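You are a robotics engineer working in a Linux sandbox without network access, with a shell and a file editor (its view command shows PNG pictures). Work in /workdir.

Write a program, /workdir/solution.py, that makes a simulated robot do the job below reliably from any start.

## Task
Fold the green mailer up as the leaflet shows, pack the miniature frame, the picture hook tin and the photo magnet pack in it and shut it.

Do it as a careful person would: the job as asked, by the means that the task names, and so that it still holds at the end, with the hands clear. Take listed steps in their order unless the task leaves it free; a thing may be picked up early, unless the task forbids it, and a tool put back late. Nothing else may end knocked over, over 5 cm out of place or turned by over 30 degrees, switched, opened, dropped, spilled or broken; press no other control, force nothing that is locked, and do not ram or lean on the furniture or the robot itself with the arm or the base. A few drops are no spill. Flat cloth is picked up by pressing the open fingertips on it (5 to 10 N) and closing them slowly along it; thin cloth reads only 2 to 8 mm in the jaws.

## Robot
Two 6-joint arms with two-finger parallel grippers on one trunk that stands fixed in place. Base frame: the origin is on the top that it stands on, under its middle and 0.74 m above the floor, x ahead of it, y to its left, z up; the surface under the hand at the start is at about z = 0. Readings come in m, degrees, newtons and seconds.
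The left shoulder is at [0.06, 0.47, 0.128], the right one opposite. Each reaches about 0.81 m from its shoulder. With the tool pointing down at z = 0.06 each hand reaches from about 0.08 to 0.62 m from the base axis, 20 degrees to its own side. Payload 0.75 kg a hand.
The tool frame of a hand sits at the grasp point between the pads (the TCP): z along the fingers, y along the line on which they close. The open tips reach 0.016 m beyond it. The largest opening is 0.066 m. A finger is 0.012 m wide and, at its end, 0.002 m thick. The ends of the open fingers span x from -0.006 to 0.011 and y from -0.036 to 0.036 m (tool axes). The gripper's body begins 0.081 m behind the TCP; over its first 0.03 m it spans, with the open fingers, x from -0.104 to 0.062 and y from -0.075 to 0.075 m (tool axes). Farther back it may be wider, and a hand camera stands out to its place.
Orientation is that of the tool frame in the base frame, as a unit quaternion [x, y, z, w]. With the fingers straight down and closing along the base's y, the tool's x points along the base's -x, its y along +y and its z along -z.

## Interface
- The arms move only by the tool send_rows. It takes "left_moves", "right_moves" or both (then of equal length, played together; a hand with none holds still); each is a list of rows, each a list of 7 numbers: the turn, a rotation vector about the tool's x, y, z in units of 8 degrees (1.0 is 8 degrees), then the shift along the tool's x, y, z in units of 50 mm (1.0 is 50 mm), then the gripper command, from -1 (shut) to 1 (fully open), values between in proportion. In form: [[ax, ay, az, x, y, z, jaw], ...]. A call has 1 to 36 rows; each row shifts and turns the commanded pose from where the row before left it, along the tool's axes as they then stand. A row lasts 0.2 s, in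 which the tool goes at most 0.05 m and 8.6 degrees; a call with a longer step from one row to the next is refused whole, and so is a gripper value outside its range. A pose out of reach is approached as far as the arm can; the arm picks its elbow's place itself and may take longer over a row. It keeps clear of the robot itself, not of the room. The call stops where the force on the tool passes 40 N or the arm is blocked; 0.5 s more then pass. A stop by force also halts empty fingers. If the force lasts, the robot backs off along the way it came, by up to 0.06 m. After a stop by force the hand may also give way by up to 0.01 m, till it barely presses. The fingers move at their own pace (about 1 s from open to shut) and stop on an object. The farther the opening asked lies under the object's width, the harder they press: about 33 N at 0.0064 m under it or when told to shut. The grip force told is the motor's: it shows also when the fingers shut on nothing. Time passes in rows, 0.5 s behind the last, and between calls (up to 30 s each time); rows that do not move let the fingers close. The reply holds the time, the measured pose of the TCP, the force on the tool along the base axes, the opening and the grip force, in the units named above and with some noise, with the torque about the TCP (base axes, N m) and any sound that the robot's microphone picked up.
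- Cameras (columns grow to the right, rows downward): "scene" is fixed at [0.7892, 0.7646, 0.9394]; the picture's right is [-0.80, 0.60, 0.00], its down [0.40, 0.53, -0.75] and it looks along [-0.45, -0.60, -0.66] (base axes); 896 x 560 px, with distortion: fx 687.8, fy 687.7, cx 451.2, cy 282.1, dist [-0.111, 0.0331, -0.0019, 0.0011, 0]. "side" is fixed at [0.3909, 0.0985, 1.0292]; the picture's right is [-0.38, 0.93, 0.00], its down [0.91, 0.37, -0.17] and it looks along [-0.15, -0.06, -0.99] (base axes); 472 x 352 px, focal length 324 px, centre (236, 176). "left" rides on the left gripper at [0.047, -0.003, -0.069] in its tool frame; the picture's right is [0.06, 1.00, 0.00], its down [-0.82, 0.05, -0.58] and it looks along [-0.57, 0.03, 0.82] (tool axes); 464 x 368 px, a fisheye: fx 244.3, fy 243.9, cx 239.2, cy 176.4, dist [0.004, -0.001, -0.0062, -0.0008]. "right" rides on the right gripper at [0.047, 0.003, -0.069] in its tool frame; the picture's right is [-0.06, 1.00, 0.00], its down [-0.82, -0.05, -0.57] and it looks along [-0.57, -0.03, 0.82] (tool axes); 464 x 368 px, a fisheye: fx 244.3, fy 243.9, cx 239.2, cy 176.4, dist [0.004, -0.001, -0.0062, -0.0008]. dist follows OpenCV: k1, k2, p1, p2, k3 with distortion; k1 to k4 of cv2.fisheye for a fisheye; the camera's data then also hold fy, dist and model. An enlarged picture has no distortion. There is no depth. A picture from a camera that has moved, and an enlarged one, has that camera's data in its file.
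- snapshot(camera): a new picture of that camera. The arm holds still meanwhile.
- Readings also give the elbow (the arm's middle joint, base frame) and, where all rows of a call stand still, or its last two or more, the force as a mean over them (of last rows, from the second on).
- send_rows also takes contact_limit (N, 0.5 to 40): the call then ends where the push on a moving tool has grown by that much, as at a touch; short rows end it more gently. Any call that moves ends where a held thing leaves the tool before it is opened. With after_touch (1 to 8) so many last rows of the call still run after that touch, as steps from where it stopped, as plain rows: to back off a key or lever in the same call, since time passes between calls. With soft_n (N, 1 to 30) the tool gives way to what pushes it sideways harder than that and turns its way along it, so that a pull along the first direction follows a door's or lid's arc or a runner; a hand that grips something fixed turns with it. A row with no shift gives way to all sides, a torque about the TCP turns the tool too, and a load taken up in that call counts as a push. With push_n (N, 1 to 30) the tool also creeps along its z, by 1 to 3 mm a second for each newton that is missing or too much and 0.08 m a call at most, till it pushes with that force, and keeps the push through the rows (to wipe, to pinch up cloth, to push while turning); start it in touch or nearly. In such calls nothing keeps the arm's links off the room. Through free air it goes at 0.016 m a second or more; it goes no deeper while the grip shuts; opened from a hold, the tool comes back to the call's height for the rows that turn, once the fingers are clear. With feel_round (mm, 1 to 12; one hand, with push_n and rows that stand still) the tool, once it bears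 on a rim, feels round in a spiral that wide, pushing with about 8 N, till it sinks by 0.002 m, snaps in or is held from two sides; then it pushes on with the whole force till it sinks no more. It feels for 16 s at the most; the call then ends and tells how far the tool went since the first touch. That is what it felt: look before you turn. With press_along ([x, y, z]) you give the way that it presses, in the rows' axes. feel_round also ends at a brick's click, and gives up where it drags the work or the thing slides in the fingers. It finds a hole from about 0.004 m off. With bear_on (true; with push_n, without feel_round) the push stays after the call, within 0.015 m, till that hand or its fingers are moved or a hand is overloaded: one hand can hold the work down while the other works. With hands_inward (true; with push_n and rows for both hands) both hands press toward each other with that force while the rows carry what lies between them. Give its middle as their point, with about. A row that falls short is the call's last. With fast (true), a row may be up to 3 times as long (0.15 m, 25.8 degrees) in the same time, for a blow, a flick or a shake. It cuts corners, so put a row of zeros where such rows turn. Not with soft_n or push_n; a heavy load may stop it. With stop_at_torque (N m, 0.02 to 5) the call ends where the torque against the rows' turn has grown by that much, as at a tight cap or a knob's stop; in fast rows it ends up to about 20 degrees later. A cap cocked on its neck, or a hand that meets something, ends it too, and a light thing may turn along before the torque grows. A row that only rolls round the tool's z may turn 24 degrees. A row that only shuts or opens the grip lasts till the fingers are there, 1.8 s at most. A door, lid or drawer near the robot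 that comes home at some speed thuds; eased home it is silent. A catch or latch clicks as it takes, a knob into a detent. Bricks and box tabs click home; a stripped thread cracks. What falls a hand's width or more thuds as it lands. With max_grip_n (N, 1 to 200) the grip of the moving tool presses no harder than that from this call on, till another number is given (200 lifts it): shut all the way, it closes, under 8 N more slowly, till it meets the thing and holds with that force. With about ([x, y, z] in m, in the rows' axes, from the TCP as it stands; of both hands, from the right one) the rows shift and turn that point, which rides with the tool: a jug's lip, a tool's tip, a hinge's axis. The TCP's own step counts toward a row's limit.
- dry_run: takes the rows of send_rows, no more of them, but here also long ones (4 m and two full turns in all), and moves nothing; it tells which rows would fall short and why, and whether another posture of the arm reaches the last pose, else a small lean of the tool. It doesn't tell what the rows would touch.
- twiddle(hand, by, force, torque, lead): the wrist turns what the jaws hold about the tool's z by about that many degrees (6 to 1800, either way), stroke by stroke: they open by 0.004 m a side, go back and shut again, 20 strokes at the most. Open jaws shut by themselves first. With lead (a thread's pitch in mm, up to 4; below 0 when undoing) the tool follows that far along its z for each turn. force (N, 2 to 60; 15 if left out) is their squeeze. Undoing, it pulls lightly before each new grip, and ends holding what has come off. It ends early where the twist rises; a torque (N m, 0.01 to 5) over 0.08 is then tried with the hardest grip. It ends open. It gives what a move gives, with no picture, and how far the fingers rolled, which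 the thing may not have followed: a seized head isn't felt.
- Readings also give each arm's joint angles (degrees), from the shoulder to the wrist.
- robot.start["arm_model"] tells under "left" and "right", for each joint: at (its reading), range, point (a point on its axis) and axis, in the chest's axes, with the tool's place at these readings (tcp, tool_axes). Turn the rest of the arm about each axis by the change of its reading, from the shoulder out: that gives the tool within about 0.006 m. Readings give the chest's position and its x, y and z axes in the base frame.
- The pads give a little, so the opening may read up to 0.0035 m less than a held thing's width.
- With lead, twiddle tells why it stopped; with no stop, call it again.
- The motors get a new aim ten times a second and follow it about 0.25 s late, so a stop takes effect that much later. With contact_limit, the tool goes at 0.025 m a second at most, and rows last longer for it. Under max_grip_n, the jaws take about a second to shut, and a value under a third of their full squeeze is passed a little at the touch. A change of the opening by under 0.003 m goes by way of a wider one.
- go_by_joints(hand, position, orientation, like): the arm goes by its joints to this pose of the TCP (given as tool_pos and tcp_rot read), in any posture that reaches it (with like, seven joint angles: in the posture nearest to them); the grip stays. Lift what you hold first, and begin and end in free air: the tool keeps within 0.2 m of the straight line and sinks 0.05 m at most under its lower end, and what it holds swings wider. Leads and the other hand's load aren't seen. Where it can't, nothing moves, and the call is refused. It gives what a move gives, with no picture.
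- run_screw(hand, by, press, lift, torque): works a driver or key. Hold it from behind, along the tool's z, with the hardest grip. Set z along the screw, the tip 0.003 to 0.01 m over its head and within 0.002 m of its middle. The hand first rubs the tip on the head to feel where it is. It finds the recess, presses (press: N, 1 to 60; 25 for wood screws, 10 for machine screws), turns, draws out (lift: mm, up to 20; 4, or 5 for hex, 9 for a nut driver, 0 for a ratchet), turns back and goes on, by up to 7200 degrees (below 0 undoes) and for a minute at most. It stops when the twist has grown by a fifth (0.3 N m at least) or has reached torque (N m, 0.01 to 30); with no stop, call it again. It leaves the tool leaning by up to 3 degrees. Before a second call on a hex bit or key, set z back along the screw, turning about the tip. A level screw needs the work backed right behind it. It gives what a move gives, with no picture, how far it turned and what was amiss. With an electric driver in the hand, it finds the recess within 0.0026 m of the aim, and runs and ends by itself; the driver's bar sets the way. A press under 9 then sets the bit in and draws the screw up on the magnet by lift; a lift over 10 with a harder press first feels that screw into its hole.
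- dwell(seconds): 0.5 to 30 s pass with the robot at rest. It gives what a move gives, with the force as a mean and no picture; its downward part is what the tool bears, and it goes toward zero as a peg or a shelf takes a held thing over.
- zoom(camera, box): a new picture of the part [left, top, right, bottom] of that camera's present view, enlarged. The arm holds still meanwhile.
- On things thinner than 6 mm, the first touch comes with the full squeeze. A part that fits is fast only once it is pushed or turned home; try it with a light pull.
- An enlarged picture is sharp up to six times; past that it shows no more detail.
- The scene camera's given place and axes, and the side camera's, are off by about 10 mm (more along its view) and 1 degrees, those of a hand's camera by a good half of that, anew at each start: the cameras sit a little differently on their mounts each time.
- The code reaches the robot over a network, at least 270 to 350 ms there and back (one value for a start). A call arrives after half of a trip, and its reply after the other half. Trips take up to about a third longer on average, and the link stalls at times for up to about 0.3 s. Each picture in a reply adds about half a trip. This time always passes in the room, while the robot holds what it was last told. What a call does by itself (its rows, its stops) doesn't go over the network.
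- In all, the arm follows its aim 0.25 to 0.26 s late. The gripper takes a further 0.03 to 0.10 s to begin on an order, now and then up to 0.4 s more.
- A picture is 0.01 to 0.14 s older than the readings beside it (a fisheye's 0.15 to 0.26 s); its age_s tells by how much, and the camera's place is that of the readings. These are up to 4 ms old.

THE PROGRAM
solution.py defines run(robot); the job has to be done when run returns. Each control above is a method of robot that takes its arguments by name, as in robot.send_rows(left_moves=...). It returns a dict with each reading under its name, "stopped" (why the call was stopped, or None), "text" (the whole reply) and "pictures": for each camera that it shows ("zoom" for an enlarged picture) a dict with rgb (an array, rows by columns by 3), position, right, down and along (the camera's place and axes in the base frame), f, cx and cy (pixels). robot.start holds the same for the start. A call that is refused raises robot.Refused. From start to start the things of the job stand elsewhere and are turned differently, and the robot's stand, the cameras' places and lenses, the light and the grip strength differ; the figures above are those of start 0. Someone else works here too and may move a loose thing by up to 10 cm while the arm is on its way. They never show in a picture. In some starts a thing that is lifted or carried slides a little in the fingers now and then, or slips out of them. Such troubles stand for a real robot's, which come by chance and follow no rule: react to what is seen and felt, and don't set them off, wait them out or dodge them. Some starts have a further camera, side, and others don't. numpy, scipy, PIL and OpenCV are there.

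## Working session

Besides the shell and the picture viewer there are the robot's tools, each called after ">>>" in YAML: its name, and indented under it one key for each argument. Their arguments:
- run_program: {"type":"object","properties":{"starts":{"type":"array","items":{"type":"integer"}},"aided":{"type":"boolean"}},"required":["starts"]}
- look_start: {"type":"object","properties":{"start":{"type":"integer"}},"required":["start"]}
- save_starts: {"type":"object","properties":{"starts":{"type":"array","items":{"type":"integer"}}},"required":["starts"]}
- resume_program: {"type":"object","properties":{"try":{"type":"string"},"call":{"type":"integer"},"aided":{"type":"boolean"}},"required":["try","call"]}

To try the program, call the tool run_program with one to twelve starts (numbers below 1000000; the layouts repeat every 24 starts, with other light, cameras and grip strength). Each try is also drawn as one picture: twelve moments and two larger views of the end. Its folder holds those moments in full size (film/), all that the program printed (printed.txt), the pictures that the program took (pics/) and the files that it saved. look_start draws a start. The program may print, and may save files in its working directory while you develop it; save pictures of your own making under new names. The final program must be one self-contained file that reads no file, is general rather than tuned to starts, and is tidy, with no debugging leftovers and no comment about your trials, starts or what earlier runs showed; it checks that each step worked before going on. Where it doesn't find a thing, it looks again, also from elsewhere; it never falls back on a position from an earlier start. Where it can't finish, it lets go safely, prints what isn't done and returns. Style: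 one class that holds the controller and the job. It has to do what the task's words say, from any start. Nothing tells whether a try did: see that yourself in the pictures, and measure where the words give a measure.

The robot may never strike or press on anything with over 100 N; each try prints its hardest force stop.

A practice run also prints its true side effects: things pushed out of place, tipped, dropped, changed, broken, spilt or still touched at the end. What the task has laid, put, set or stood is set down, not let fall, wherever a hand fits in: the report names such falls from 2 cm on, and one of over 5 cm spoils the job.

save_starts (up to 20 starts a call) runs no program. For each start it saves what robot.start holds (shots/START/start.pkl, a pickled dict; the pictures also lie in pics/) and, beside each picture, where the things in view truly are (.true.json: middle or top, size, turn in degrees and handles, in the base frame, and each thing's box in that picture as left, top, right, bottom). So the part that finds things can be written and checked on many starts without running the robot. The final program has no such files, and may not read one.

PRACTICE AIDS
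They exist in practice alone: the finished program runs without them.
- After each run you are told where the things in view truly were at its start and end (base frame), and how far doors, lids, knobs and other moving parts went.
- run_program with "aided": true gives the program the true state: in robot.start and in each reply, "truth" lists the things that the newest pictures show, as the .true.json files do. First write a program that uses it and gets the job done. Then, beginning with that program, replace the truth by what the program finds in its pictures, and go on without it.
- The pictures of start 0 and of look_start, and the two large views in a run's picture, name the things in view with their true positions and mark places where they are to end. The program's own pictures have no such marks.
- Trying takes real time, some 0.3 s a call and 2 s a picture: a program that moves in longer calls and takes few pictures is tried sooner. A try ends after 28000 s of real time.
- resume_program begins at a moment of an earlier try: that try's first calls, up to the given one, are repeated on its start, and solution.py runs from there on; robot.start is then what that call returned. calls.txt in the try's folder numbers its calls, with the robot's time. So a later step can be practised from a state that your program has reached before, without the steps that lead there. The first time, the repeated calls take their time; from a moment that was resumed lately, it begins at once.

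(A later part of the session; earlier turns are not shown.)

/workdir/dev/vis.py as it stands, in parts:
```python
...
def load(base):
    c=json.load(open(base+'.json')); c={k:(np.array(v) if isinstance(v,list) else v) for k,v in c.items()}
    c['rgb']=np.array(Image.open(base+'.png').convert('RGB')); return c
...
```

```bash
cd /workdir; ls; wc -l dev/*.py; cat dev/lib.py
```

```text
dev
pics
runs
shots
solution.py
start0
   26 dev/chk.py
   17 dev/e1.py
   17 dev/e10.py
   16 dev/e2.py
   18 dev/e3.py
   14 dev/e4.py
   25 dev/e5.py
   16 dev/e6.py
   19 dev/e7.py
   28 dev/e8.py
   27 dev/e9.py
   29 dev/fric.py
   19 dev/fric2.py
   32 dev/kin.py
  179 dev/lib.py
  116 dev/lib0.py
    7 dev/mk.py
   66 dev/pnp.py
   20 dev/stiff.py
   12 dev/top.py
   24 dev/vis.py
  727 total
import numpy as np, time, pickle, cv2
from scipy.spatial.transform import Rotation as Ro, Slerp
LOG=open('log.txt','w')
def log(*a): print(*a,file=LOG,flush=True)
def unit(v): v=np.asarray(v,float); return v/np.linalg.norm(v)
def rot(ax,a): return Ro.from_rotvec(unit(ax)*np.radians(a)).as_matrix()
def rz(a): c,s=np.cos(np.radians(a)),np.sin(np.radians(a)); return np.array([[c,-s,0],[s,c,0],[0,0,1]])
def ry(a): c,s=np.cos(np.radians(a)),np.sin(np.radians(a)); return np.array([[c,0,s],[0,1,0],[-s,0,c]])
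def rx(a): c,s=np.cos(np.radians(a)),np.sin(np.radians(a)); return np.array([[1,0,0],[0,c,-s],[0,s,c]])
def frame(z,x=None,y=None):
    z=unit(z)
    if x is not None:
        x=unit(np.array(x,float)-z*np.dot(x,z)); y=np.cross(z,x)
    else:
        y=unit(np.array(y,float)-z*np.dot(y,z)); x=np.cross(y,z)
    return np.stack([x,y,z],1)
def lean(tilt,toward):
    t,a=np.radians([tilt,toward]); return np.array([np.sin(t)*np.cos(a),np.sin(t)*np.sin(a),-np.cos(t)])
def arc(hinge,dirv,r,a):
    a=np.radians(a); return np.array(hinge,float)+r*(np.cos(a)*np.array(dirv,float)+np.sin(a)*np.array([0,0,1.]))
def ri(v): return str(np.round(v).astype(int).tolist()).replace(' ','')
HANDS=('left','right'); SIDE={'left':1,'right':-1}
K=np.array([43,265,227,10,37,10.4]); LO=np.array([-175,-104,2,-175,-105,-175]); HI=np.array([175,70,178,175,126,175])
def fk(h,q,full=False):
    sg=SIDE[h]; S=np.array([0.06,0.47*sg,0.128]); A=rz(-sg*q[0])
    E=S+A@ry(q[1]+11.3)[:,2]*0.3059; F=A@ry(q[1]+q[2]); W=E+F[:,2]*0.3; G=F@rz(-sg*q[3]); R=G@ry(q[4])@rz(-sg*q[5])
    p=W+0.2*R[:,2]
    if full: return p,R,[(S,np.array([0,0,-sg])),(S,A[:,1]),(E,A[:,1]),(W,-sg*F[:,2]),(W,G[:,1]),(W,-sg*R[:,2])]
    return p,R
def ik(h,p,R,near=None):
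    sg=SIDE[h]; Wc=p-0.2*R[:,2]-[0.06,0.47*sg,0.128]
    az=np.degrees(np.arctan2(Wc[1],Wc[0])); r=np.hypot(*Wc[:2]); D=np.linalg.norm(Wc); a,b=0.3059,0.3
    if D>a+b: return None
    up=np.arctan2(r,Wc[2])-np.arccos((a*a+D*D-b*b)/(2*a*D)); fo=np.degrees(np.arctan2(r-a*np.sin(up),Wc[2]-a*np.cos(up)))
    M=(rz(az)@ry(fo)).T@R; e=np.degrees([np.arctan2(M[1,2],M[0,2]),np.arccos(np.clip(M[2,2],-1,1)),np.arctan2(M[2,1],-M[2,0])])
    q2=np.degrees(up)-11.3; q=np.array([-sg*az,q2,fo-q2,-sg*e[0],e[1],-sg*e[2]])
    if near is None: return q
    c=[q,q*[1,1,1,1,-1,1]+[0,0,0,180,0,180]]; c=[near+(x-near+180)%360-180 for x in c]
    return min(c,key=lambda x:abs(x-near).sum())
def lag(q,b):
    g=6.3*np.sin(np.radians(q[1]+11.3))+3.8*np.sin(np.radians(q[1]+q[2]))
    return np.array([0.07,0.153*g-0.265,0.08,-0.88,0.11,0.34])-b*np.array([0.12,0.247+0.079*g,0.47,0.29,0.22,0.22])
class Pose:
    "p: fingertip point in the base frame (m), R: tool axes, jaw: opening in mm, F: force to exert"
    def __init__(s,p,R,jaw,F=(0,0,0)): s.p,s.R,s.jaw,s.F=np.array(p,float),R,jaw,np.array(F,float)
TIP=0.015
class Dev:
    def __init__(s,robot,state=None):
        s.robot=robot; s.r=robot.start; s.n=0; s.truth={}; s.O=np.zeros(3); s.yaw=0.
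        s.dq={h:np.zeros(6) for h in HANDS}; s.cmd={}; s.at={}; s.b={}; s.qd={}; s.trim={}; s.shown={}
        if state: s.__dict__.update(pickle.loads(state))
        else:
            s.cams={k:{a:b for a,b in v.items() if a!='rgb'}|{'shape':v['rgb'].shape} for k,v in robot.start['pictures'].items()}
            for h in HANDS: s.resync(h); s.at[h].jaw=66
        s.take(s.r); s.marks={}; s.pics=[]
    def read(s,h): return np.array(s.r[h+'_tool_pos']),Ro.from_quat(s.r[h+'_tcp_rot']).as_matrix()
    def q(s,h):
        j=np.delete(s.r[h+'_joint angles'],2); q=ik(h,*s.read(h),near=j); return (j if q is None else q)+s.dq[h]
    def here(s,h):
        p,R=fk(h,s.q(h)); return Pose(p+R[:,2]*TIP,R,s.at[h].jaw if h in s.at else 66)
    def resync(s,h):
        s.cmd[h]=s.read(h); s.at[h]=s.here(h); s.qd[h]=s.q(h); s.b[h]=np.zeros(6); s.trim[h]=np.zeros(6)
    def setdq(s,h,dq): s.dq[h]=np.array(dq,float); s.at[h]=s.here(h); s.qd[h]=s.q(h)
    def mark(s,name):
        s.marks[name]=(s.n,pickle.dumps({k:v for k,v in s.__dict__.items() if k not in('robot','r','marks','pics','at')}|{'at_':{h:vars(a) for h,a in s.at.items()}}))
        pickle.dump(s.marks,open('marks.pkl','wb')); log('MARK',name,s.n)
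    def take(s,r):
        if hasattr(s,'at_'): s.at={h:Pose(**a) for h,a in s.at_.items()}; del s.at_
        if 'time' in r: s.r=r
        s.seen={t['name']:t for t in r.get('truth',[])}; s.truth.update(s.seen)
    def call(s,name,**k):
        r=getattr(s.robot,name)(**k); s.n+=1; s.take(r)
        if r.get('stopped') and 'as was asked' not in r['stopped']: log('  STOP',r['stopped'][:150])
        for l in r['text'].split('\n'):
            if 'sound' in l or 'click' in l or 'heard' in l or 'short' in l: log('  TEXT',l[:170])
        return r
    def sync(s):
        m=s.truth['green mailer']; s.O=np.array([*m['centre'][:2],0]); s.yaw=m['yaw']-90
        f=[s.truth[n] for n in s.seen if n.startswith('green mailer ') and 'pivot' in s.truth[n] and n.endswith(('outer wall',))]
        if f:
            d=(np.array(f[0]['pivot'])-s.O)*(1 if 'right' in f[0]['name'] else -1); s.yaw=(s.yaw+np.clip((np.degrees(np.arctan2(d[1],d[0]))-90-s.yaw+180)%360-180,-.5,.5)*0.6)
    def W(s,p): return s.O+rz(s.yaw)@(np.array(p,float)/1000)
    def M(s,p): return rz(-s.yaw)@(np.array(p)-s.O)*1000
    def pose(s,p,R,jaw=0,off=(0,0,0),F=(0,0,0)):
        R=rz(s.yaw)@R; return Pose(s.W(p)-R@np.array(off)/1000,R,jaw,rz(s.yaw)@F)
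    def rel(s,h,d,jaw=None,F=None):
        a=s.at[h]; return Pose(a.p+rz(s.yaw)@np.array(d)/1000,a.R,a.jaw if jaw is None else jaw,a.F if F is None else rz(s.yaw)@F)
    def aim(s,h,g):
        q=ik(h,g.p-g.R[:,2]*TIP,g.R,s.qd[h])
        if q is None or (q<LO).any() or (q>HI).any(): raise RuntimeError(f'{h} cannot reach {s.M(g.p).round()} {q}')
        s.b[h]=np.clip(s.b[h]+(q-s.qd[h])/0.08*(not s.raw),-1,1); s.qd[h]=q
        tau=np.array([a@np.cross(g.p-o,g.F) for o,a in fk(h,q,True)[2]])
        return fk(h,q-s.dq[h]-lag(q,s.b[h])+s.trim[h]+np.degrees(tau/K))
    def move(s,left=None,right=None,v=0.18,w=36,hold=0,raw=False,**kw):
        s.raw=raw
        paths={h:(p if isinstance(p,list) else [p]) for h,p in(('left',left),('right',right)) if p}
        for h in HANDS:
            if h not in paths and s.at[h].F.any() and not kw: paths[h]=[s.at[h]]
        rows={h:[] for h in paths}
        for i in range(max(len(p) for p in paths.values())):
            goal={h:p[min(i,len(p)-1)] for h,p in paths.items()}; A=dict(s.at); turn={h:Ro.from_matrix(A[h].R.T@g.R).as_rotvec() for h,g in goal.items()}
            k=int(np.ceil(max(max(1,np.linalg.norm(g.p-A[h].p)/(v*0.2),np.degrees(np.linalg.norm(turn[h]))/(w*0.2)) for h,g in goal.items())-1e-6))
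            for t in np.arange(1,k+1)/k:
                aims={h:s.aim(h,Pose(A[h].p+t*(g.p-A[h].p),A[h].R@Ro.from_rotvec(t*turn[h]).as_matrix(),g.jaw,A[h].F+t*(g.F-A[h].F))) for h,g in goal.items()}
                st={h:(a[0]-s.cmd[h][0],Ro.from_matrix(s.cmd[h][1].T@a[1]).as_rotvec()) for h,a in aims.items()}
                m=int(max(max(np.linalg.norm(d)/0.0495,np.linalg.norm(r)/0.148) for d,r in st.values()))+1
                for h,(d,r) in st.items():
                    for j in range(m):
                        R=s.cmd[h][1]@Ro.from_rotvec(r*j/m).as_matrix()
                        rows[h].append([*map(float,np.degrees(r)/8/m),*map(float,R.T@d/0.05/m),float(goal[h].jaw/33-1)])
                    s.cmd[h]=aims[h]
            s.at.update(goal)
        for h in rows: rows[h]+=[[0.]*6+[rows[h][-1][6]]]*hold
        for i in range(0,len(next(iter(rows.values()))),36):
            r=s.call('send_rows',**{h+'_moves':x[i:i+36] for h,x in rows.items()},**kw)
            if r['stopped']:
                for h in HANDS: s.resync(h)
                break
        return r
    def angles(s):
        return ' '.join(f"{short(n)}={t['now']:.0f}" for n,t in sorted(s.seen.items()) if abs(t.get('now',0))>=0.95)
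    def show(s,tag):
        o=[f"{h[0].upper()} {ri(s.M(s.here(h).p))} e{ri(s.M(s.here(h).p)-s.M(s.at[h].p))} F{ri(rz(-s.yaw)@s.r[h+'_force'])} w{s.r[h+'_gripper_width']*1000:.0f}" for h in HANDS if s.shown.get(h) is None or np.linalg.norm(s.shown[h]-s.here(h).p)>0.002]
        s.shown={h:s.here(h).p for h in HANDS}
        m=s.truth.get('green mailer')
        log(f"[{s.n}] {tag}:",' | '.join(o),'| box',*((ri(s.M(m['centre'])),round(m['yaw']-90-s.yaw),m['tilt']) if m else ()),'|',s.angles())
    def proj(s,c,P):
        d=np.asarray(P)-c['position']; return np.array([c['f']*(d@c['right'])/(d@c['along'])+c['cx'],c['f']*(d@c['down'])/(d@c['along'])+c['cy']])
    def look(s,tag,cam='scene',at=(0,0,40),size=220):
        if cam in HANDS: r=s.call('snapshot',camera=cam); p=r['pictures'][cam]
        else:
            c=s.cams[cam]; P=s.W(at); u=s.proj(c,P); h=c['f']*size/1000/np.linalg.norm(P-c['position']); H,Wd=c['shape'][:2]
            box=[max(0,u[0]-h),max(0,u[1]-h*H/Wd),min(Wd,u[0]+h),min(H,u[1]+h*H/Wd)]
            r=s.call('zoom',camera=cam,box=[int(b) for b in box]); p=r['pictures']['zoom']
        im=p['rgb'][...,::-1].copy(); im=cv2.resize(im,(int(im.shape[1]*300/im.shape[0]),300),interpolation=cv2.INTER_AREA)
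        t=np.zeros((300,480,3),np.uint8); t[:,:im.shape[1]]=im[:,:480]
        cv2.putText(t,f'{s.n} {tag}',(5,20),0,0.6,(0,0,255),2); s.pics.append(t)
        P=s.pics+[t*0]*(-len(s.pics)%3)
        cv2.imwrite('sheet.jpg',np.vstack([np.hstack(P[i:i+3]) for i in range(0,len(P),3)]))
        return p
CAL={(241,-77):{'left':[.2,-1.6,2,1.8,-3.6,0],'right':[0]*6},(320,-36):{'left':[-.1,.2,-.3,-1.2,1.3,.4],'right':[-1.9,-.5,.5,3.5,1.2,-3.2]},(246,-76):{'left':[.4,-.4,.4,-.8,-.9,2.6],'right':[.9,1,-1.2,-3.6,2.1,-.7]}}
def known(s):
    s.sync(); key=tuple(int(round(v*1000)) for v in s.O[:2])
    for h in HANDS: s.setdq(h,CAL[key][h])
    return {241:2,320:4,246:16}[key[0]]
def touch(s,h,g,depth=22):
    s.move(**{h:[Pose(g.p-[0,0,depth/1000],g.R,g.jaw)]},v=0.03,contact_limit=7)
    return s.here(h).p-g.p
def bear(s,h,n=8,rows=10,along=(0,0,-1)):
    R=s.cmd[h][1]; s.call('send_rows',**{h+'_moves':[[0.]*6+[s.at[h].jaw/33-1]]*rows},push_n=n,bear_on=True,press_along=(R.T@rz(s.yaw)@np.array(along,float)).tolist())
    s.resync(h)
def _tree():
    T={'base':(None,(0,0),(1,0),[(-56.5,-93.2),(56.5,-93.2),(56.5,93.2),(-56.5,93.2)])}
    sym=lambda h:h+[(x,-y) for x,y in h[::-1]]
    T['front']=('base',(56.5,0),(1,0),sym([(56.5,91.6),(127.5,91.6),(127.5,11),(121,9),(116.5,1)]))
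    T['back']=('base',(-56.5,0),(-1,0),sym([(-56.5,91.6),(-127.3,91.6)]))
    T['lid']=('back',(-127.3,0),(-1,0),sym([(-127.3,83),(-236,83)]))
    T['tuck']=('lid',(-236,0),(-1,0),sym([(-236,78),(-280,78),(-287.5,76.5),(-294,72),(-298.5,65.5),(-300,58)]))
    for g,n in((1,'+'),(-1,'-')):
        f=lambda P,w=1:[(w*x,g*y) for x,y in P]; ear=[(59,90),(59,140),(63,143.8),(109,143.8),(123,119),(125,90)]
        T['fear'+n]=('front',(0,90*g),(0,g),f(ear)); T['bear'+n]=('back',(0,90*g),(0,g),f(ear,-1))
        T['wing'+n]=('lid',(0,82*g),(0,g),f([(-229,82),(-206.3,145.5),(-175,145.5),(-155.6,129),(-143,116),(-136,105.5),(-130.5,92),(-129.5,82)]))
        T['outer'+n]=('base',(0,93.2*g),(0,g),f([(-57.5,93.2),(-57.5,164.3),(57.5,164.3),(57.5,93.2)]))
        T['top'+n]=('outer'+n,(0,164.3*g),(0,g),f([(-56,164.3),(-54,171.2),(54,171.2),(56,164.3)]))
        T['inner'+n]=('top'+n,(0,171.2*g),(0,g),f([(-54,171.2),(-51,242.5),(51,242.5),(54,171.2)]))
    return T
TREE=_tree()
def panels(ang):
    out={}
    for n,(par,h,d,poly) in TREE.items():
        R,t=out[par][:2] if par else (np.eye(3),np.zeros(3)); h=np.array([*h,1.5]); Q=rot(np.cross([*d,0],[0,0,1]),ang.get(n,0))
        R,t=R@Q,t+R@(h-Q@h); out[n]=(R,t,np.c_[poly,np.full(len(poly),1.5)]@R.T+t)
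    return out
def short(n):
    w=n.split()[2:]; g={'right':'+','left':'-'}.get(w[0],''); w=' '.join(w[1:] if g else w)
    return {'front wall':'front','back wall':'back','front ear':'fear','back ear':'bear','lid wing':'wing','outer wall':'outer','wall top':'top','inner wall':'inner','lid':'lid'}.get(w,w.split()[-1])+g
def tool(tilt,az,roll=0):
    "tool leaning by tilt toward azimuth az (wrist side); roll 0: jaws close in the lean plane, tool x to the left of az"
    return rz(az)@ry(tilt)@frame((0,0,-1),x=(0,1,0))@rz(roll)
```

```bash
cd /workdir; cat dev/e9.py; cat dev/e8.py; cat dev/chk.py; cat dev/mk.py; cat dev/last.sh; ls start0/pics
```

```text
def run(robot):
    s=Dev(robot); st=known(s)
    Rl=frame(lean(35,-90),x=(-1,0,0)); gl=s.pose((20,30,15),Rl); Y=-25
    def R(t): return frame(lean(t,180),x=(0,1,0))
    off=(0,np.sign(R(0)[0,1])*33,0)
    s.move(right=[s.pose((133,Y,120),R(12),66,off),s.pose((133,Y,12),R(12),66,off)],left=[s.pose((20,30,120),Rl),gl]); s.show('hover')
    def tip(): a=s.here('right'); return s.M(a.p+a.R@np.array(off)/1000)
    def ez(): return 71*np.sin(np.radians(s.truth['green mailer front wall']['now']))
    def edge():
        f=s.truth['green mailer front wall']; ax=np.array(f['axis']); n=np.array([-ax[1],ax[0],0]); n*=np.sign(n[0]); a=s.here('right')
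        return (a.p+a.R@np.array(off)/1000-f['pivot'])@n*1000-71
    bear(s,'left',14)
    def attempt(t,pre,top,v,reset=False):
        s.sync()
        if reset and ez()>0.2:
            g=s.pose((120,Y,16),R(t),66,off); s.move(right=[g]); touch(s,'right',g,28); s.move(right=[s.pose((120,Y,12),R(t),66,off)])
        g=s.pose((133,Y,10),R(t),66,off); s.move(right=[g]); zt=10+touch(s,'right',g)[2]*1000
        P=lambda x,z: s.pose((x,Y,zt+z),R(t),66,off)
        e=ez(); s.move(right=[P(133,-7),P(127.5-pre,-7),P(127.5-pre,-3)],v=.03,raw=True); o=f't{t} p{pre} v{v} e{e:.1f}>{ez():.1f} gap {edge():.1f}'
        s.move(right=[P(127.5-pre,top)],v=v,raw=True,hold=1); o+=f' -> {tip()[2]-zt:.1f}/{ez():.1f}/{edge():.0f} L{s.r["left_force"][2]:.0f}'
        s.move(right=[P(127.5-pre,3)],v=.03,raw=True) if ez()>3 else None
        s.move(right=[P(137,15)],v=.05); log(o,f'left {ez():.1f}')
    for t2 in(15,25,35,50):
        attempt(8,7,14,.02,True); attempt(t2,9,15,.03)
    log('fast')
    for t in(8,20,35,50):
        attempt(t,9,15,.2,True)
def run(robot):
    s=Dev(robot); st=known(s)
    Rl=frame(lean(45,-90),x=(-1,0,0))
    def R(t): return frame(lean(t,90),x=(-1,0,0))
    off=(0,-np.sign(R(0)[1,1])*33,0); X=86; H=(X,-90,1.5); L=53.8; D=(0,-1,0)
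    g=s.pose((X,-154,12),R(50),66,off); gl=s.pose((90,40,15),Rl)
    s.move(right=[s.pose((X,-154,120),R(50),66,off),g],left=[s.pose((90,40,120),Rl),gl]); s.show('hover')
    zt=12+touch(s,'right',g)[2]*1000; log('touch',zt)
    bear(s,'left'); s.show('bear'); s.sync()
    P=lambda r,a,t,F=0: s.pose(arc(H,D,r,a)+[0,0,zt-1.5],R(t),66,off,F=-arc((0,0,0),D,F,a))
    for N,dn in((2,4),(3,4),(3,5),(2,4)):
        s.move(right=[s.pose((X,-152,zt+8),R(50),66,off),s.pose((X,-152,zt),R(50),66,off),s.pose((X,-152,zt),R(50),66,off,F=(0,0,-dn))],v=.06); s.show('down')
        s.move(right=[s.pose((X,-143.8,zt),R(50),66,off,F=(0,1,-dn)),s.pose((X,-143.8,zt),R(50),66,off,F=(0,N,-dn))],v=0.02); s.show('slide')
        s.move(right=[P(L,0,50,N)]+[P(L,a,50,N) for a in np.arange(5,46,5)],v=0.06); s.show('lift')
        s.look('lift',at=(X,-110,30),size=100)
        if s.truth['green mailer left front ear']['now']>15: break
        s.move(right=[s.pose((X,-152,30),R(50),66,off)]); s.sync()
    else: return
    s.move(right=[P(L+12,45,50),P(L+12,8,50)],v=.1); s.show('off')
    s.move(right=[P(L-12,10,50),P(L-16,30,45)],v=.06); s.show('under'); s.mark('under')
    T=lambda a: np.interp(a,(30,100,150),(45,10,5))
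    a0=30
    for a1 in(75,105,135,150,165):
        s.move(right=[P(38,a,T(a)) for a in np.arange(a0,a1+1,15)],v=.08); s.show(f'at {a1}')
        if a1 in(105,150): s.look(f'{a1}',at=(X,-90,30),size=100)
        a0=max(15,a1-90)
        s.move(right=[P(38,a,T(a)) for a in np.arange(a1,a0-1,-15)],v=.1); s.show(f'back')
    s.call('dwell',seconds=10); s.show('wait'); s.look('end',at=(X,-90,30),size=100)
import os; os.chdir('/tmp')
exec(open('/workdir/dev/lib.py').read())
def grid(x,y,d,n=6):
    g=np.stack(np.meshgrid(*[np.linspace(*r,max(2,int(abs(r[1]-r[0])/n)+1)) for r in(x,y,d)]),-1).reshape(-1,3); return g*[1,1,-1]
def hand(jaw):
    F=np.vstack([grid((-min(27,6+d*.32),min(27,6+d*.32)),(d*.08,min(26,2+d*.38)),(d,d),5) for d in range(16,89,4)])+[0,jaw/2,0]
    return {'fing':np.vstack([F,F*[1,-1,1]]),'rail':grid((-20,20),(-75,75),(88,112)),'stub':grid((20,62),(-10,10),(88,110)),'motor':grid((-40,20),(-25,25),(112,155),10),'block':grid((-118,-40),(-25,25),(118,155),8),'wrist':grid((-35,35),(-35,35),(160,250),14)}
def pdist(P,pan,name):
    R,t,_=pan[name]; L=(P-t)@R; poly=np.array(TREE[name][3],float); a=poly; b=np.roll(poly,-1,0); e=b-a
    w=L[:,None,:2]-a; u=np.clip((w*e).sum(-1)/(e*e).sum(-1),0,1); d=np.linalg.norm(w-u[...,None]*e,axis=-1).min(1)
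    ins=(((a[:,1]>L[:,None,1])!=(b[:,1]>L[:,None,1]))&(L[:,None,0]<a[:,0]+w[...,1]*e[:,0]/(e[:,1]+1e-9))).sum(1)%2==1
    return np.hypot(np.where(ins,0,d),L[:,2]-1.5).min()-1.5
def check(tag,h,p,R,jaw,ang,box=(0.29,-0.10,10),off=(0,0,0),near=None,lim=8):
    p=np.array(p,float)-R@off; pan=panels(ang); O=np.array([*box[:2],0]); Z=rz(box[2]); o=[]
    for k,P in hand(jaw).items():
        P=P@R.T+p; Wp=P@Z.T/1000+O
        for n in pan:
            d=pdist(P,pan,n)
            if d<lim and not(abs(pan[n][2][:,2]-1.5).max()<1): o.append(f'{k}-{n}:{d:.0f}')
        if P[:,2].min()<lim+3: o.append(f'{k}-table:{P[:,2].min():.0f}')
        m=(np.hypot(Wp[:,0],Wp[:,1])*1000-np.where(Wp[:,2]<0.08,45,22)).min()
        if m<20: o.append(f'{k}-mast:{m:.0f}')
    Rw=Z@R; pw=Z@p/1000+O; q=ik(h,pw-Rw[:,2]*TIP,Rw,near); Wc=pw-Rw[:,2]*0.215-[0.06,0.47*SIDE[h],0]
    print(tag,'r%.2f'%np.hypot(*Wc[:2]),'UNREACH' if q is None else ri(q)+(' LIMIT' if (q<LO+3).any() or (q>HI-3).any() else ''),*o)
    return near if q is None else q
Q0={'left':np.array([28,-9,96,0,94,28.]),'right':np.array([56,40,34,0,107,56.])}
import sys,pickle,glob,base64
src=open('/workdir/dev/lib.py').read()
st='STATE=None\n'
if len(sys.argv)>2:
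    d=glob.glob(f'/workdir/runs/{sys.argv[2]}*')[0]; n,b=pickle.load(open(d+'/marks.pkl','rb'))[sys.argv[3]]
    st=f'import base64\nSTATE=base64.b64decode({base64.b64encode(b)!r})\n'; print(d.split('/')[-1],'call',n)
open('/workdir/solution.py','w').write(src+st+open(sys.argv[1]).read())
n=$(ls -d /workdir/runs/*/ | tail -1 | sed 's/.*runs.\([0-9]*\)_.*/\1/'); rm -f /tmp/sheet*.jpg
for d in /workdir/runs/${n}_*/; do s=$(basename $d); echo "== $s"; cat $d/log.txt | grep -v "${1:-^MARK}" | tail -${2:-60}; grep -A12 Traceback $d/printed.txt | tail -4; cp $d/sheet.jpg /tmp/sheet${s#*start}.jpg 2>/dev/null; cp $d/sheet.jpg /tmp/sheet.jpg 2>/dev/null; done
000_left.json
000_left.png
000_right.json
000_right.png
000_scene.json
000_scene.png
000_side.json
000_side.png
```

View /workdir/start0/pics/000_scene.png

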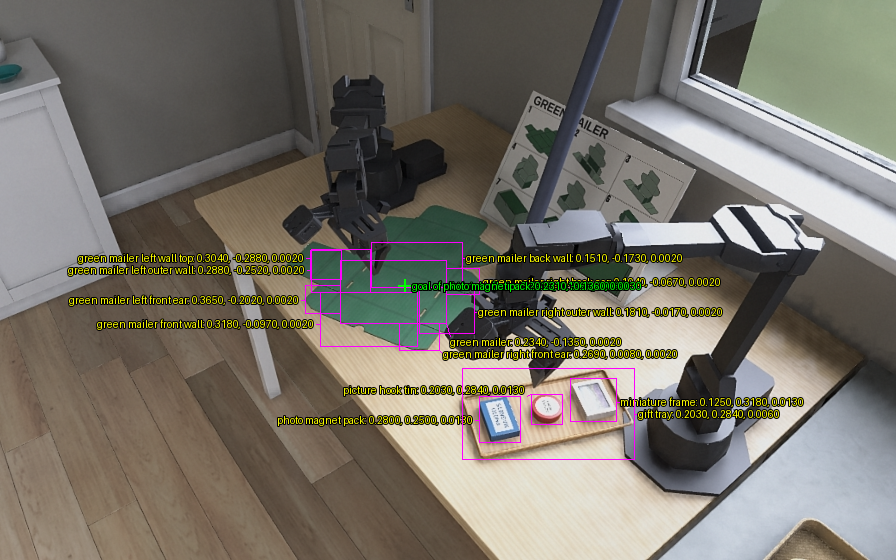

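```bash
cd /workdir; cat dev/top.py; cat dev/vis.py; cat dev/pnp.py; cat dev/kin.py; python3 -c "
import json
t=json.load(open('shots/2/pics/000_scene.true.json'))
for x in t['things']: print(x)
" | cut -c1-420; ls shots/2/pics; cat runs/022_start2/log.txt | tail -20
```

```text
import sys; sys.path.insert(0,'/workdir/dev')
from vis import *
import glob
T=[]
for s in range(24):
    c=load(f'/workdir/shots/{s}/pics/000_scene'); res=0.004
    im=rect(c,(0,0),0,(-0.3,0.7),(-0.64,0.64),res).copy()
    px=lambda x,y:(int((y+0.64)/res),int((x+0.3)/res))
    for x in(0,0.4,0.5): cv2.line(im,px(x,-0.64),px(x,0.64),(255,255,0) if x else (0,255,255),1)
    cv2.line(im,px(-0.3,0),px(0.7,0),(0,255,255),1)
    cv2.putText(im,str(s),(3,16),0,0.6,(255,0,0),2); T.append(im)
Image.fromarray(np.vstack([np.hstack(T[i:i+6]) for i in range(0,24,6)])).save('/tmp/top.jpg',quality=88)
import json,numpy as np,cv2
from PIL import Image
def load(base):
    c=json.load(open(base+'.json')); c={k:(np.array(v) if isinstance(v,list) else v) for k,v in c.items()}
    c['rgb']=np.array(Image.open(base+'.png').convert('RGB')); return c
def project(c,P):
    P=np.asarray(P,float); d=P-c['position']
    x=d@c['right'];y=d@c['down'];z=d@c['along']
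    fy=c.get('fy',c['f']); m=c.get('model')
    if m=='fisheye':
        r=np.hypot(x,y)+1e-12; th=np.arctan2(r,z); k=c['dist']
        t=th*(1+k[0]*th**2+k[1]*th**4+k[2]*th**6+k[3]*th**8); a=x/r*t;b=y/r*t
    else:
        a=x/z;b=y/z
        if m=='radial':
            k1,k2,p1,p2,k3=c['dist']; r2=a*a+b*b; s=1+k1*r2+k2*r2**2+k3*r2**3
            a,b=a*s+2*p1*a*b+p2*(r2+2*a*a), b*s+p1*(r2+2*b*b)+2*p2*a*b
    return np.stack([c['f']*a+c['cx'],fy*b+c['cy']],-1)
def rect(c,org,yaw,xr,yr,res,z=0.003):
    xs=np.arange(xr[0],xr[1],res);ys=np.arange(yr[0],yr[1],res)
    X,Y=np.meshgrid(xs,ys,indexing='ij'); a=np.radians(yaw)
    P=np.stack([org[0]+X*np.cos(a)-Y*np.sin(a),org[1]+X*np.sin(a)+Y*np.cos(a),X*0+z],-1)
    uv=project(c,P).astype(np.float32)-0.5
    return cv2.remap(c['rgb'],uv[...,0],uv[...,1],cv2.INTER_CUBIC)
import os,sys; os.chdir('/tmp'); sys.path.insert(0,'/workdir/dev')
exec(open('/workdir/dev/lib0.py').read())
from vis import project
from scipy.optimize import least_squares
from scipy.ndimage import map_coordinates
np.set_printoptions(precision=1,suppress=True,linewidth=200)
HALF=[(-300,0),(-300,58),(-298.5,65.5),(-294,72),(-287.5,76.5),(-280,78),(-236,78),(-236,83),(-229,83),(-206.3,145.5),(-175,145.5),(-155.6,129),(-143,116),(-136,105.5),(-130.5,92),(-127,91.6),(-124.4,92),(-122.5,119),(-108.5,143.8),(-63,143.8),(-59,140),(-57.5,140),(-57.5,166.5),(-54,166.5),(-51,242.5),
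 (51,242.5),(54,166.5),(57.5,166.5),(57.5,140),(59,140),(63,143.8),(109.5,143.8),(123.5,119),(125.5,92),(127.5,91.6),(127.5,11),(121,9),(116.5,0)]
OUT=np.array(HALF+[(x,-y) for x,y in HALF[::-1][1:-1]])
SLOTS=[np.array([(x-12,y-2.5),(x+12,y-2.5),(x+12,y+2.5),(x-12,y+2.5)]) for x in(-29.5,29.5) for y in(-87.7,87.7)]
def samples(step=4):
    P=[];N=[]
    for poly in[OUT]+SLOTS:
        for a,b in zip(poly,np.roll(poly,-1,0)):
            L=np.linalg.norm(b-a)
            if L<6: continue
            t=(b-a)/L
            for u in np.linspace(2.5,L-2.5,max(1,int(L/step))): P.append(a+t*u); N.append([-t[1],t[0]])
    P=np.array(P);N=np.array(N)
    return np.c_[P,np.full(len(P),2.9)]/1000,np.c_[N,np.zeros(len(P))]
SP,SN=samples()
def green(rgb):
    f=cv2.GaussianBlur(rgb.astype(np.float32),(0,0),0.7); return (f[...,1]-f[...,0])/(f[...,1]+f[...,0]+40),f.sum(-1)/3
def moved(c,x):
    R=Ro.from_rotvec(x[:3]).as_matrix(); d=dict(c); d['position']=c['position']+x[3:]
    for k in('right','down','along'): d[k]=R@c[k]
    return d
def fit(c,P,N,x0=np.zeros(6),ranges=(30,20,10,5,3,3)):
    g,lum=green(c['rgb']); x=x0.copy(); H,W=g.shape
    for rg in ranges:
        cc=moved(c,x); u=project(cc,P); n=project(cc,P+N*0.001)-u
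        t=project(cc,P+np.cross(N,[0,0,1])*0.001)-u; t/=np.linalg.norm(t,axis=1)[:,None]; m=np.c_[-t[:,1],t[:,0]]; m*=np.sign((m*n).sum(1))[:,None]
        ok=(u[:,0]>3)&(u[:,0]<W-3)&(u[:,1]>3)&(u[:,1]<H-3)&((P-cc['position'])@cc['along']>0.02)
        s=np.arange(-rg-2,rg+2.1,0.5); q=u[:,None]+s[None,:,None]*m[:,None]-0.5
        G=map_coordinates(g,[q[...,1],q[...,0]],order=1,cval=np.nan); 
        D=np.nan_to_num(G[:,:-6]-G[:,6:])*(G[:,:-6]>0.06)*(G[:,6:]<-0.01)
        k=(D*(1-0.5*abs(s[3:-3])/rg)).argmax(1); i=np.arange(len(k)); ok&=D[i,k]>0.1
        w=np.clip(G[:,:-1]-G[:,1:],0,None); sm=(s[1:]+s[:-1])/2; w=np.nan_to_num(w)*(abs(sm[None]-s[3:-3][k][:,None])<2.6); off=(w*sm).sum(1)/(w.sum(1)+1e-9)
        e=(u+off[:,None]*m)[ok]; mm_=m[ok]; Pk=P[ok]
        if ok.sum()<20: return None
        f=lambda x:np.r_[((project(moved(c,x),Pk)-e)*mm_).sum(1),x[:3]/0.08,x[3:]/0.02]
        r=least_squares(f,x,loss='cauchy',f_scale=max(rg/5,0.6),x_scale=[1,1,1,.2,.2,.2]); x=r.x
    res=f(x)[:-6]; cov=np.linalg.inv(r.jac.T@r.jac)*0.25
    return x,int((abs(res)<1).sum()),int(ok.sum()),np.sqrt(np.diag(cov)),Pk,res
if __name__=='__main__':
  OUTD=[]
  for st in(2,4,16):
    Z=pickle.load(open(f'/workdir/runs/011_start{st}/id.pkl','rb')); R=rz(Z['yaw']); P=SP@R.T+Z['O']; N=SN@R.T; ims=[]
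    for d in Z['D']:
        if 'pic' not in d: continue
        c=d['pic']; best=None
        for k in range(5):
            x0=np.zeros(6)
            if k: x0[:3]=np.random.normal(size=3)*0.04
            r=fit(c,P,N,x0)
            if r and(best is None or r[1]>best[1]): best=r
        if best is None or best[1]<70: continue
        x=best[0]; p,Rt=d['m1']; tip=p+Rt[:,2]*0.015; dt=x[3:]+Ro.from_rotvec(x[:3]).apply(tip-c['position'])+c['position']-tip
        OUTD.append(dict(st=st,h=d['h'],x=x,n=best[1],m=d['m1'],cpos=c['position'],F=d['F'],q=d['q'],m0=d['m0'],sd=best[3],Pk=(best[4]-Z['O'])@R,res=best[5]))
        if st==4 and d['j']==0: print(d['h'][0],np.round(ik(d['h'],p,Rt)).astype(int),best[1:3],'rot',np.degrees(x[:3]),'rotT',np.degrees(Rt.T@x[:3]),'tip',dt*1000,'tipT',Rt.T@dt*1000)
        im=c['rgb'][...,::-1].copy()
        for u in project(moved(c,x),P): 
            if abs(u).max()<1000: im[int(np.clip(u[1],0,367)),int(np.clip(u[0],0,463))]=(0,0,255)
        ims.append(im)
    cv2.imwrite(f'/tmp/p{st}.jpg',np.vstack([np.hstack(ims[i:i+12:4]) for i in(0,20)]))
  pickle.dump(OUTD,open('/workdir/dev/pnp.pkl','wb')); print(len(OUTD))
import os,sys; os.chdir('/tmp'); sys.path.insert(0,'/workdir/dev')
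exec(open('/workdir/dev/lib0.py').read())
from scipy.optimize import least_squares
np.set_printoptions(precision=1,suppress=True,linewidth=200)
def ry(a): return Ro.from_euler('y',a,degrees=True).as_matrix()
def fk(h,q,full=False):
    sg=1 if h=='left' else -1; S=np.array([0.06,0.47*sg,0.128]); A=rz(-sg*q[0])
    E=S+A@ry(q[1]+11.3)@[0,0,0.3059]; F=A@ry(q[1]+q[2]); W=E+F@[0,0,0.3]; G=F@rz(-sg*q[3]); R=G@ry(q[4])@rz(-sg*q[5])
    p=W+0.2*R[:,2]
    if full: return p,R,[(S,np.array([0,0,-sg])),(S,A[:,1]),(E,A[:,1]),(W,-sg*F[:,2]),(W,G[:,1]),(W,-sg*R[:,2])],E,W
    return p,R
def grav(h,q):
    p,R,ax,E,W=fk(h,q,True); S=ax[0][0]
    ms=[(1,S+0.65*(E-S),0.8),(2,E+0.6*(W-E),0.75),(5,W+0.08*R[:,2]-0.015*R[:,0],0.85)]
    return np.array([sum(np.cross(c-o,[0,0,-9.81*m])@a for k,c,m in ms if k>=j) for j,(o,a) in enumerate(ax)])
if __name__=='__main__':
  D=pickle.load(open('/workdir/dev/pnp.pkl','rb'))
  for st in(2,4,16):
   for h in('left','right'):
    d=[x for x in D if x['st']==st and x['h']==h and x['n']>100]
    for x in d: x['qq']=ik(h,*x['m']); x['g']=grav(h,x['qq']); x['dir']=np.sign(x['qq']-ik(h,*x['m0']))
    def res(v,mode):
        o=[]
        for x in d:
            p,R=x['m']; dq=v[:6]+(mode>0)*v[12:18]*x['g']+(mode>1)*v[18:24]*x['dir']; p2,R2=fk(h,x['qq']+dq)
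            c=p2+R2@(R.T@(x['cpos']-p)+v[6:9]/1000); Rc=R2@Ro.from_rotvec(np.radians(v[9:12])).as_matrix()@R.T
            Y=rz(v[24]); c=Y@(c-[.27,-.06,0])+[.27,-.06,0]; Rc=Y@Rc
            o.append(np.r_[(c-x['cpos']-x['x'][3:])*1000,np.degrees((Ro.from_matrix(Rc)*Ro.from_rotvec(x['x'][:3]).inv()).as_rotvec())*4])
        return np.array(o)
    for mode in(0,1,2):
        r=least_squares(lambda v:np.r_[res(v,mode).ravel(),v[:6]/3,v[6:9]/8,v[9:12]/0.7,v[12:24]/1.5,v[24]/0.3],np.zeros(25),loss='soft_l1'); v=r.x; e=res(v,mode)
        print(st,h[0],mode,len(d),'med',np.round(np.median(abs(e),0)*1.48,1),'dq',v[:6],'mount',v[6:12],*(('flex',np.round(v[13:18]*10)) if mode else ()),*(('bl',np.round(v[18:24]*10)) if mode>1 else ()))
{'name': 'green mailer', 'centre': [0.241, -0.077, 0.002], 'size': [0.186, 0.113, 0.003], 'yaw': 94.0, 'tilt': 0, 'foot_top_z': [0.0, 0.003], 'box': [384, 302, 478, 401]}
{'name': 'miniature frame', 'centre': [0.311, 0.467, 0.013], 'size': [0.072, 0.054, 0.016], 'yaw': -179.0, 'tilt': 0, 'foot_top_z': [0.005, 0.021], 'box': [548, 164, 586, 192]}
{'name': 'green mailer inside', 'top': [0.237, -0.077, 0.003], 'size': [0.142, 0.086], 'yaw': 94.0}
{'name': 'picture hook tin', 'centre': [0.312, 0.382, 0.013], 'size': [0.052, 0.052, 0.016], 'yaw': -179.0, 'tilt': 0, 'foot_top_z': [0.005, 0.021], 'box': [543, 190, 567, 212]}
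{'name': 'photo magnet pack', 'centre': [0.313, 0.297, 0.013], 'size': [0.074, 0.05, 0.016], 'yaw': -179.0, 'tilt': 0, 'foot_top_z': [0.005, 0.021], 'box': [522, 211, 561, 242]}
{'name': 'green mailer left inner wall', 'centre': [0.257, -0.282, 0.002], 'handles': [[0.259, -0.31, 0.002]], 'moves': 'turns', 'axis': [-1.0, -0.08, 0.0], 'pivot': [0.254, -0.248, 0.002], 'now': 0.0, 'shut_open': [90.0, 0.0], 'box': [350, 415, 422, 473]}
{'name': 'gift tray', 'centre': [0.312, 0.382, 0.006], 'size': [0.13, 0.27, 0.012], 'yaw': -179.0, 'tilt': 0, 'foot_top_z': [0.0, 0.012], 'box': [506, 158, 599, 254]}
{'name': 'green mailer left wall top', 'centre': [0.254, -0.244, 0.002], 'moves': 'turns', 'axis': [-1.0, -0.08, 0.0], 'pivot': [0.253, -0.241, 0.002], 'now': 0.0, 'shut_open': [90.0, 0.0], 'box': [366, 412, 422, 437]}
{'name': 'green mailer left front ear', 'centre': [0.34, -0.185, 0.002], 'handles': [[0.337, -0.204, 0.002]], 'moves': 'turns', 'axis': [-1.0, -0.08, 0.0], 'pivot': [0.34, -0.159, 0.002], 'now': -0.0, 'shut_open': [90.0, 0.0], 'box': [432, 399, 476, 435]}
{'name': 'green mailer left outer wall', 'centre': [0.251, -0.206, 0.002], 'moves': 'turns', 'axis': [-1.0, -0.08, 0.0], 'pivot': [0.248, -0.17, 0.002], 'now': -0.0, 'shut_open': [90.0, 0.0], 'box': [366, 378, 440, 435]}
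{'name': 'green mailer left back ear', 'centre': [0.159, -0.199, 0.002], 'handles': [[0.165, -0.218, 0.002]], 'moves': 'turns', 'axis': [-1.0, -0.08, 0.0], 'pivot': [0.155, -0.174, 0.002], 'now': 0.0, 'shut_open': [90.0, 0.0], 'box': [347, 364, 384, 400]}
000_left.json
000_left.png
000_left.true.json
000_right.json
000_right.png
000_right.true.json
000_scene.json
000_scene.png
000_scene.true.json
000_side.json
000_side.png
000_side.true.json
[ 0.5194 -0.5293  0.9706]
```

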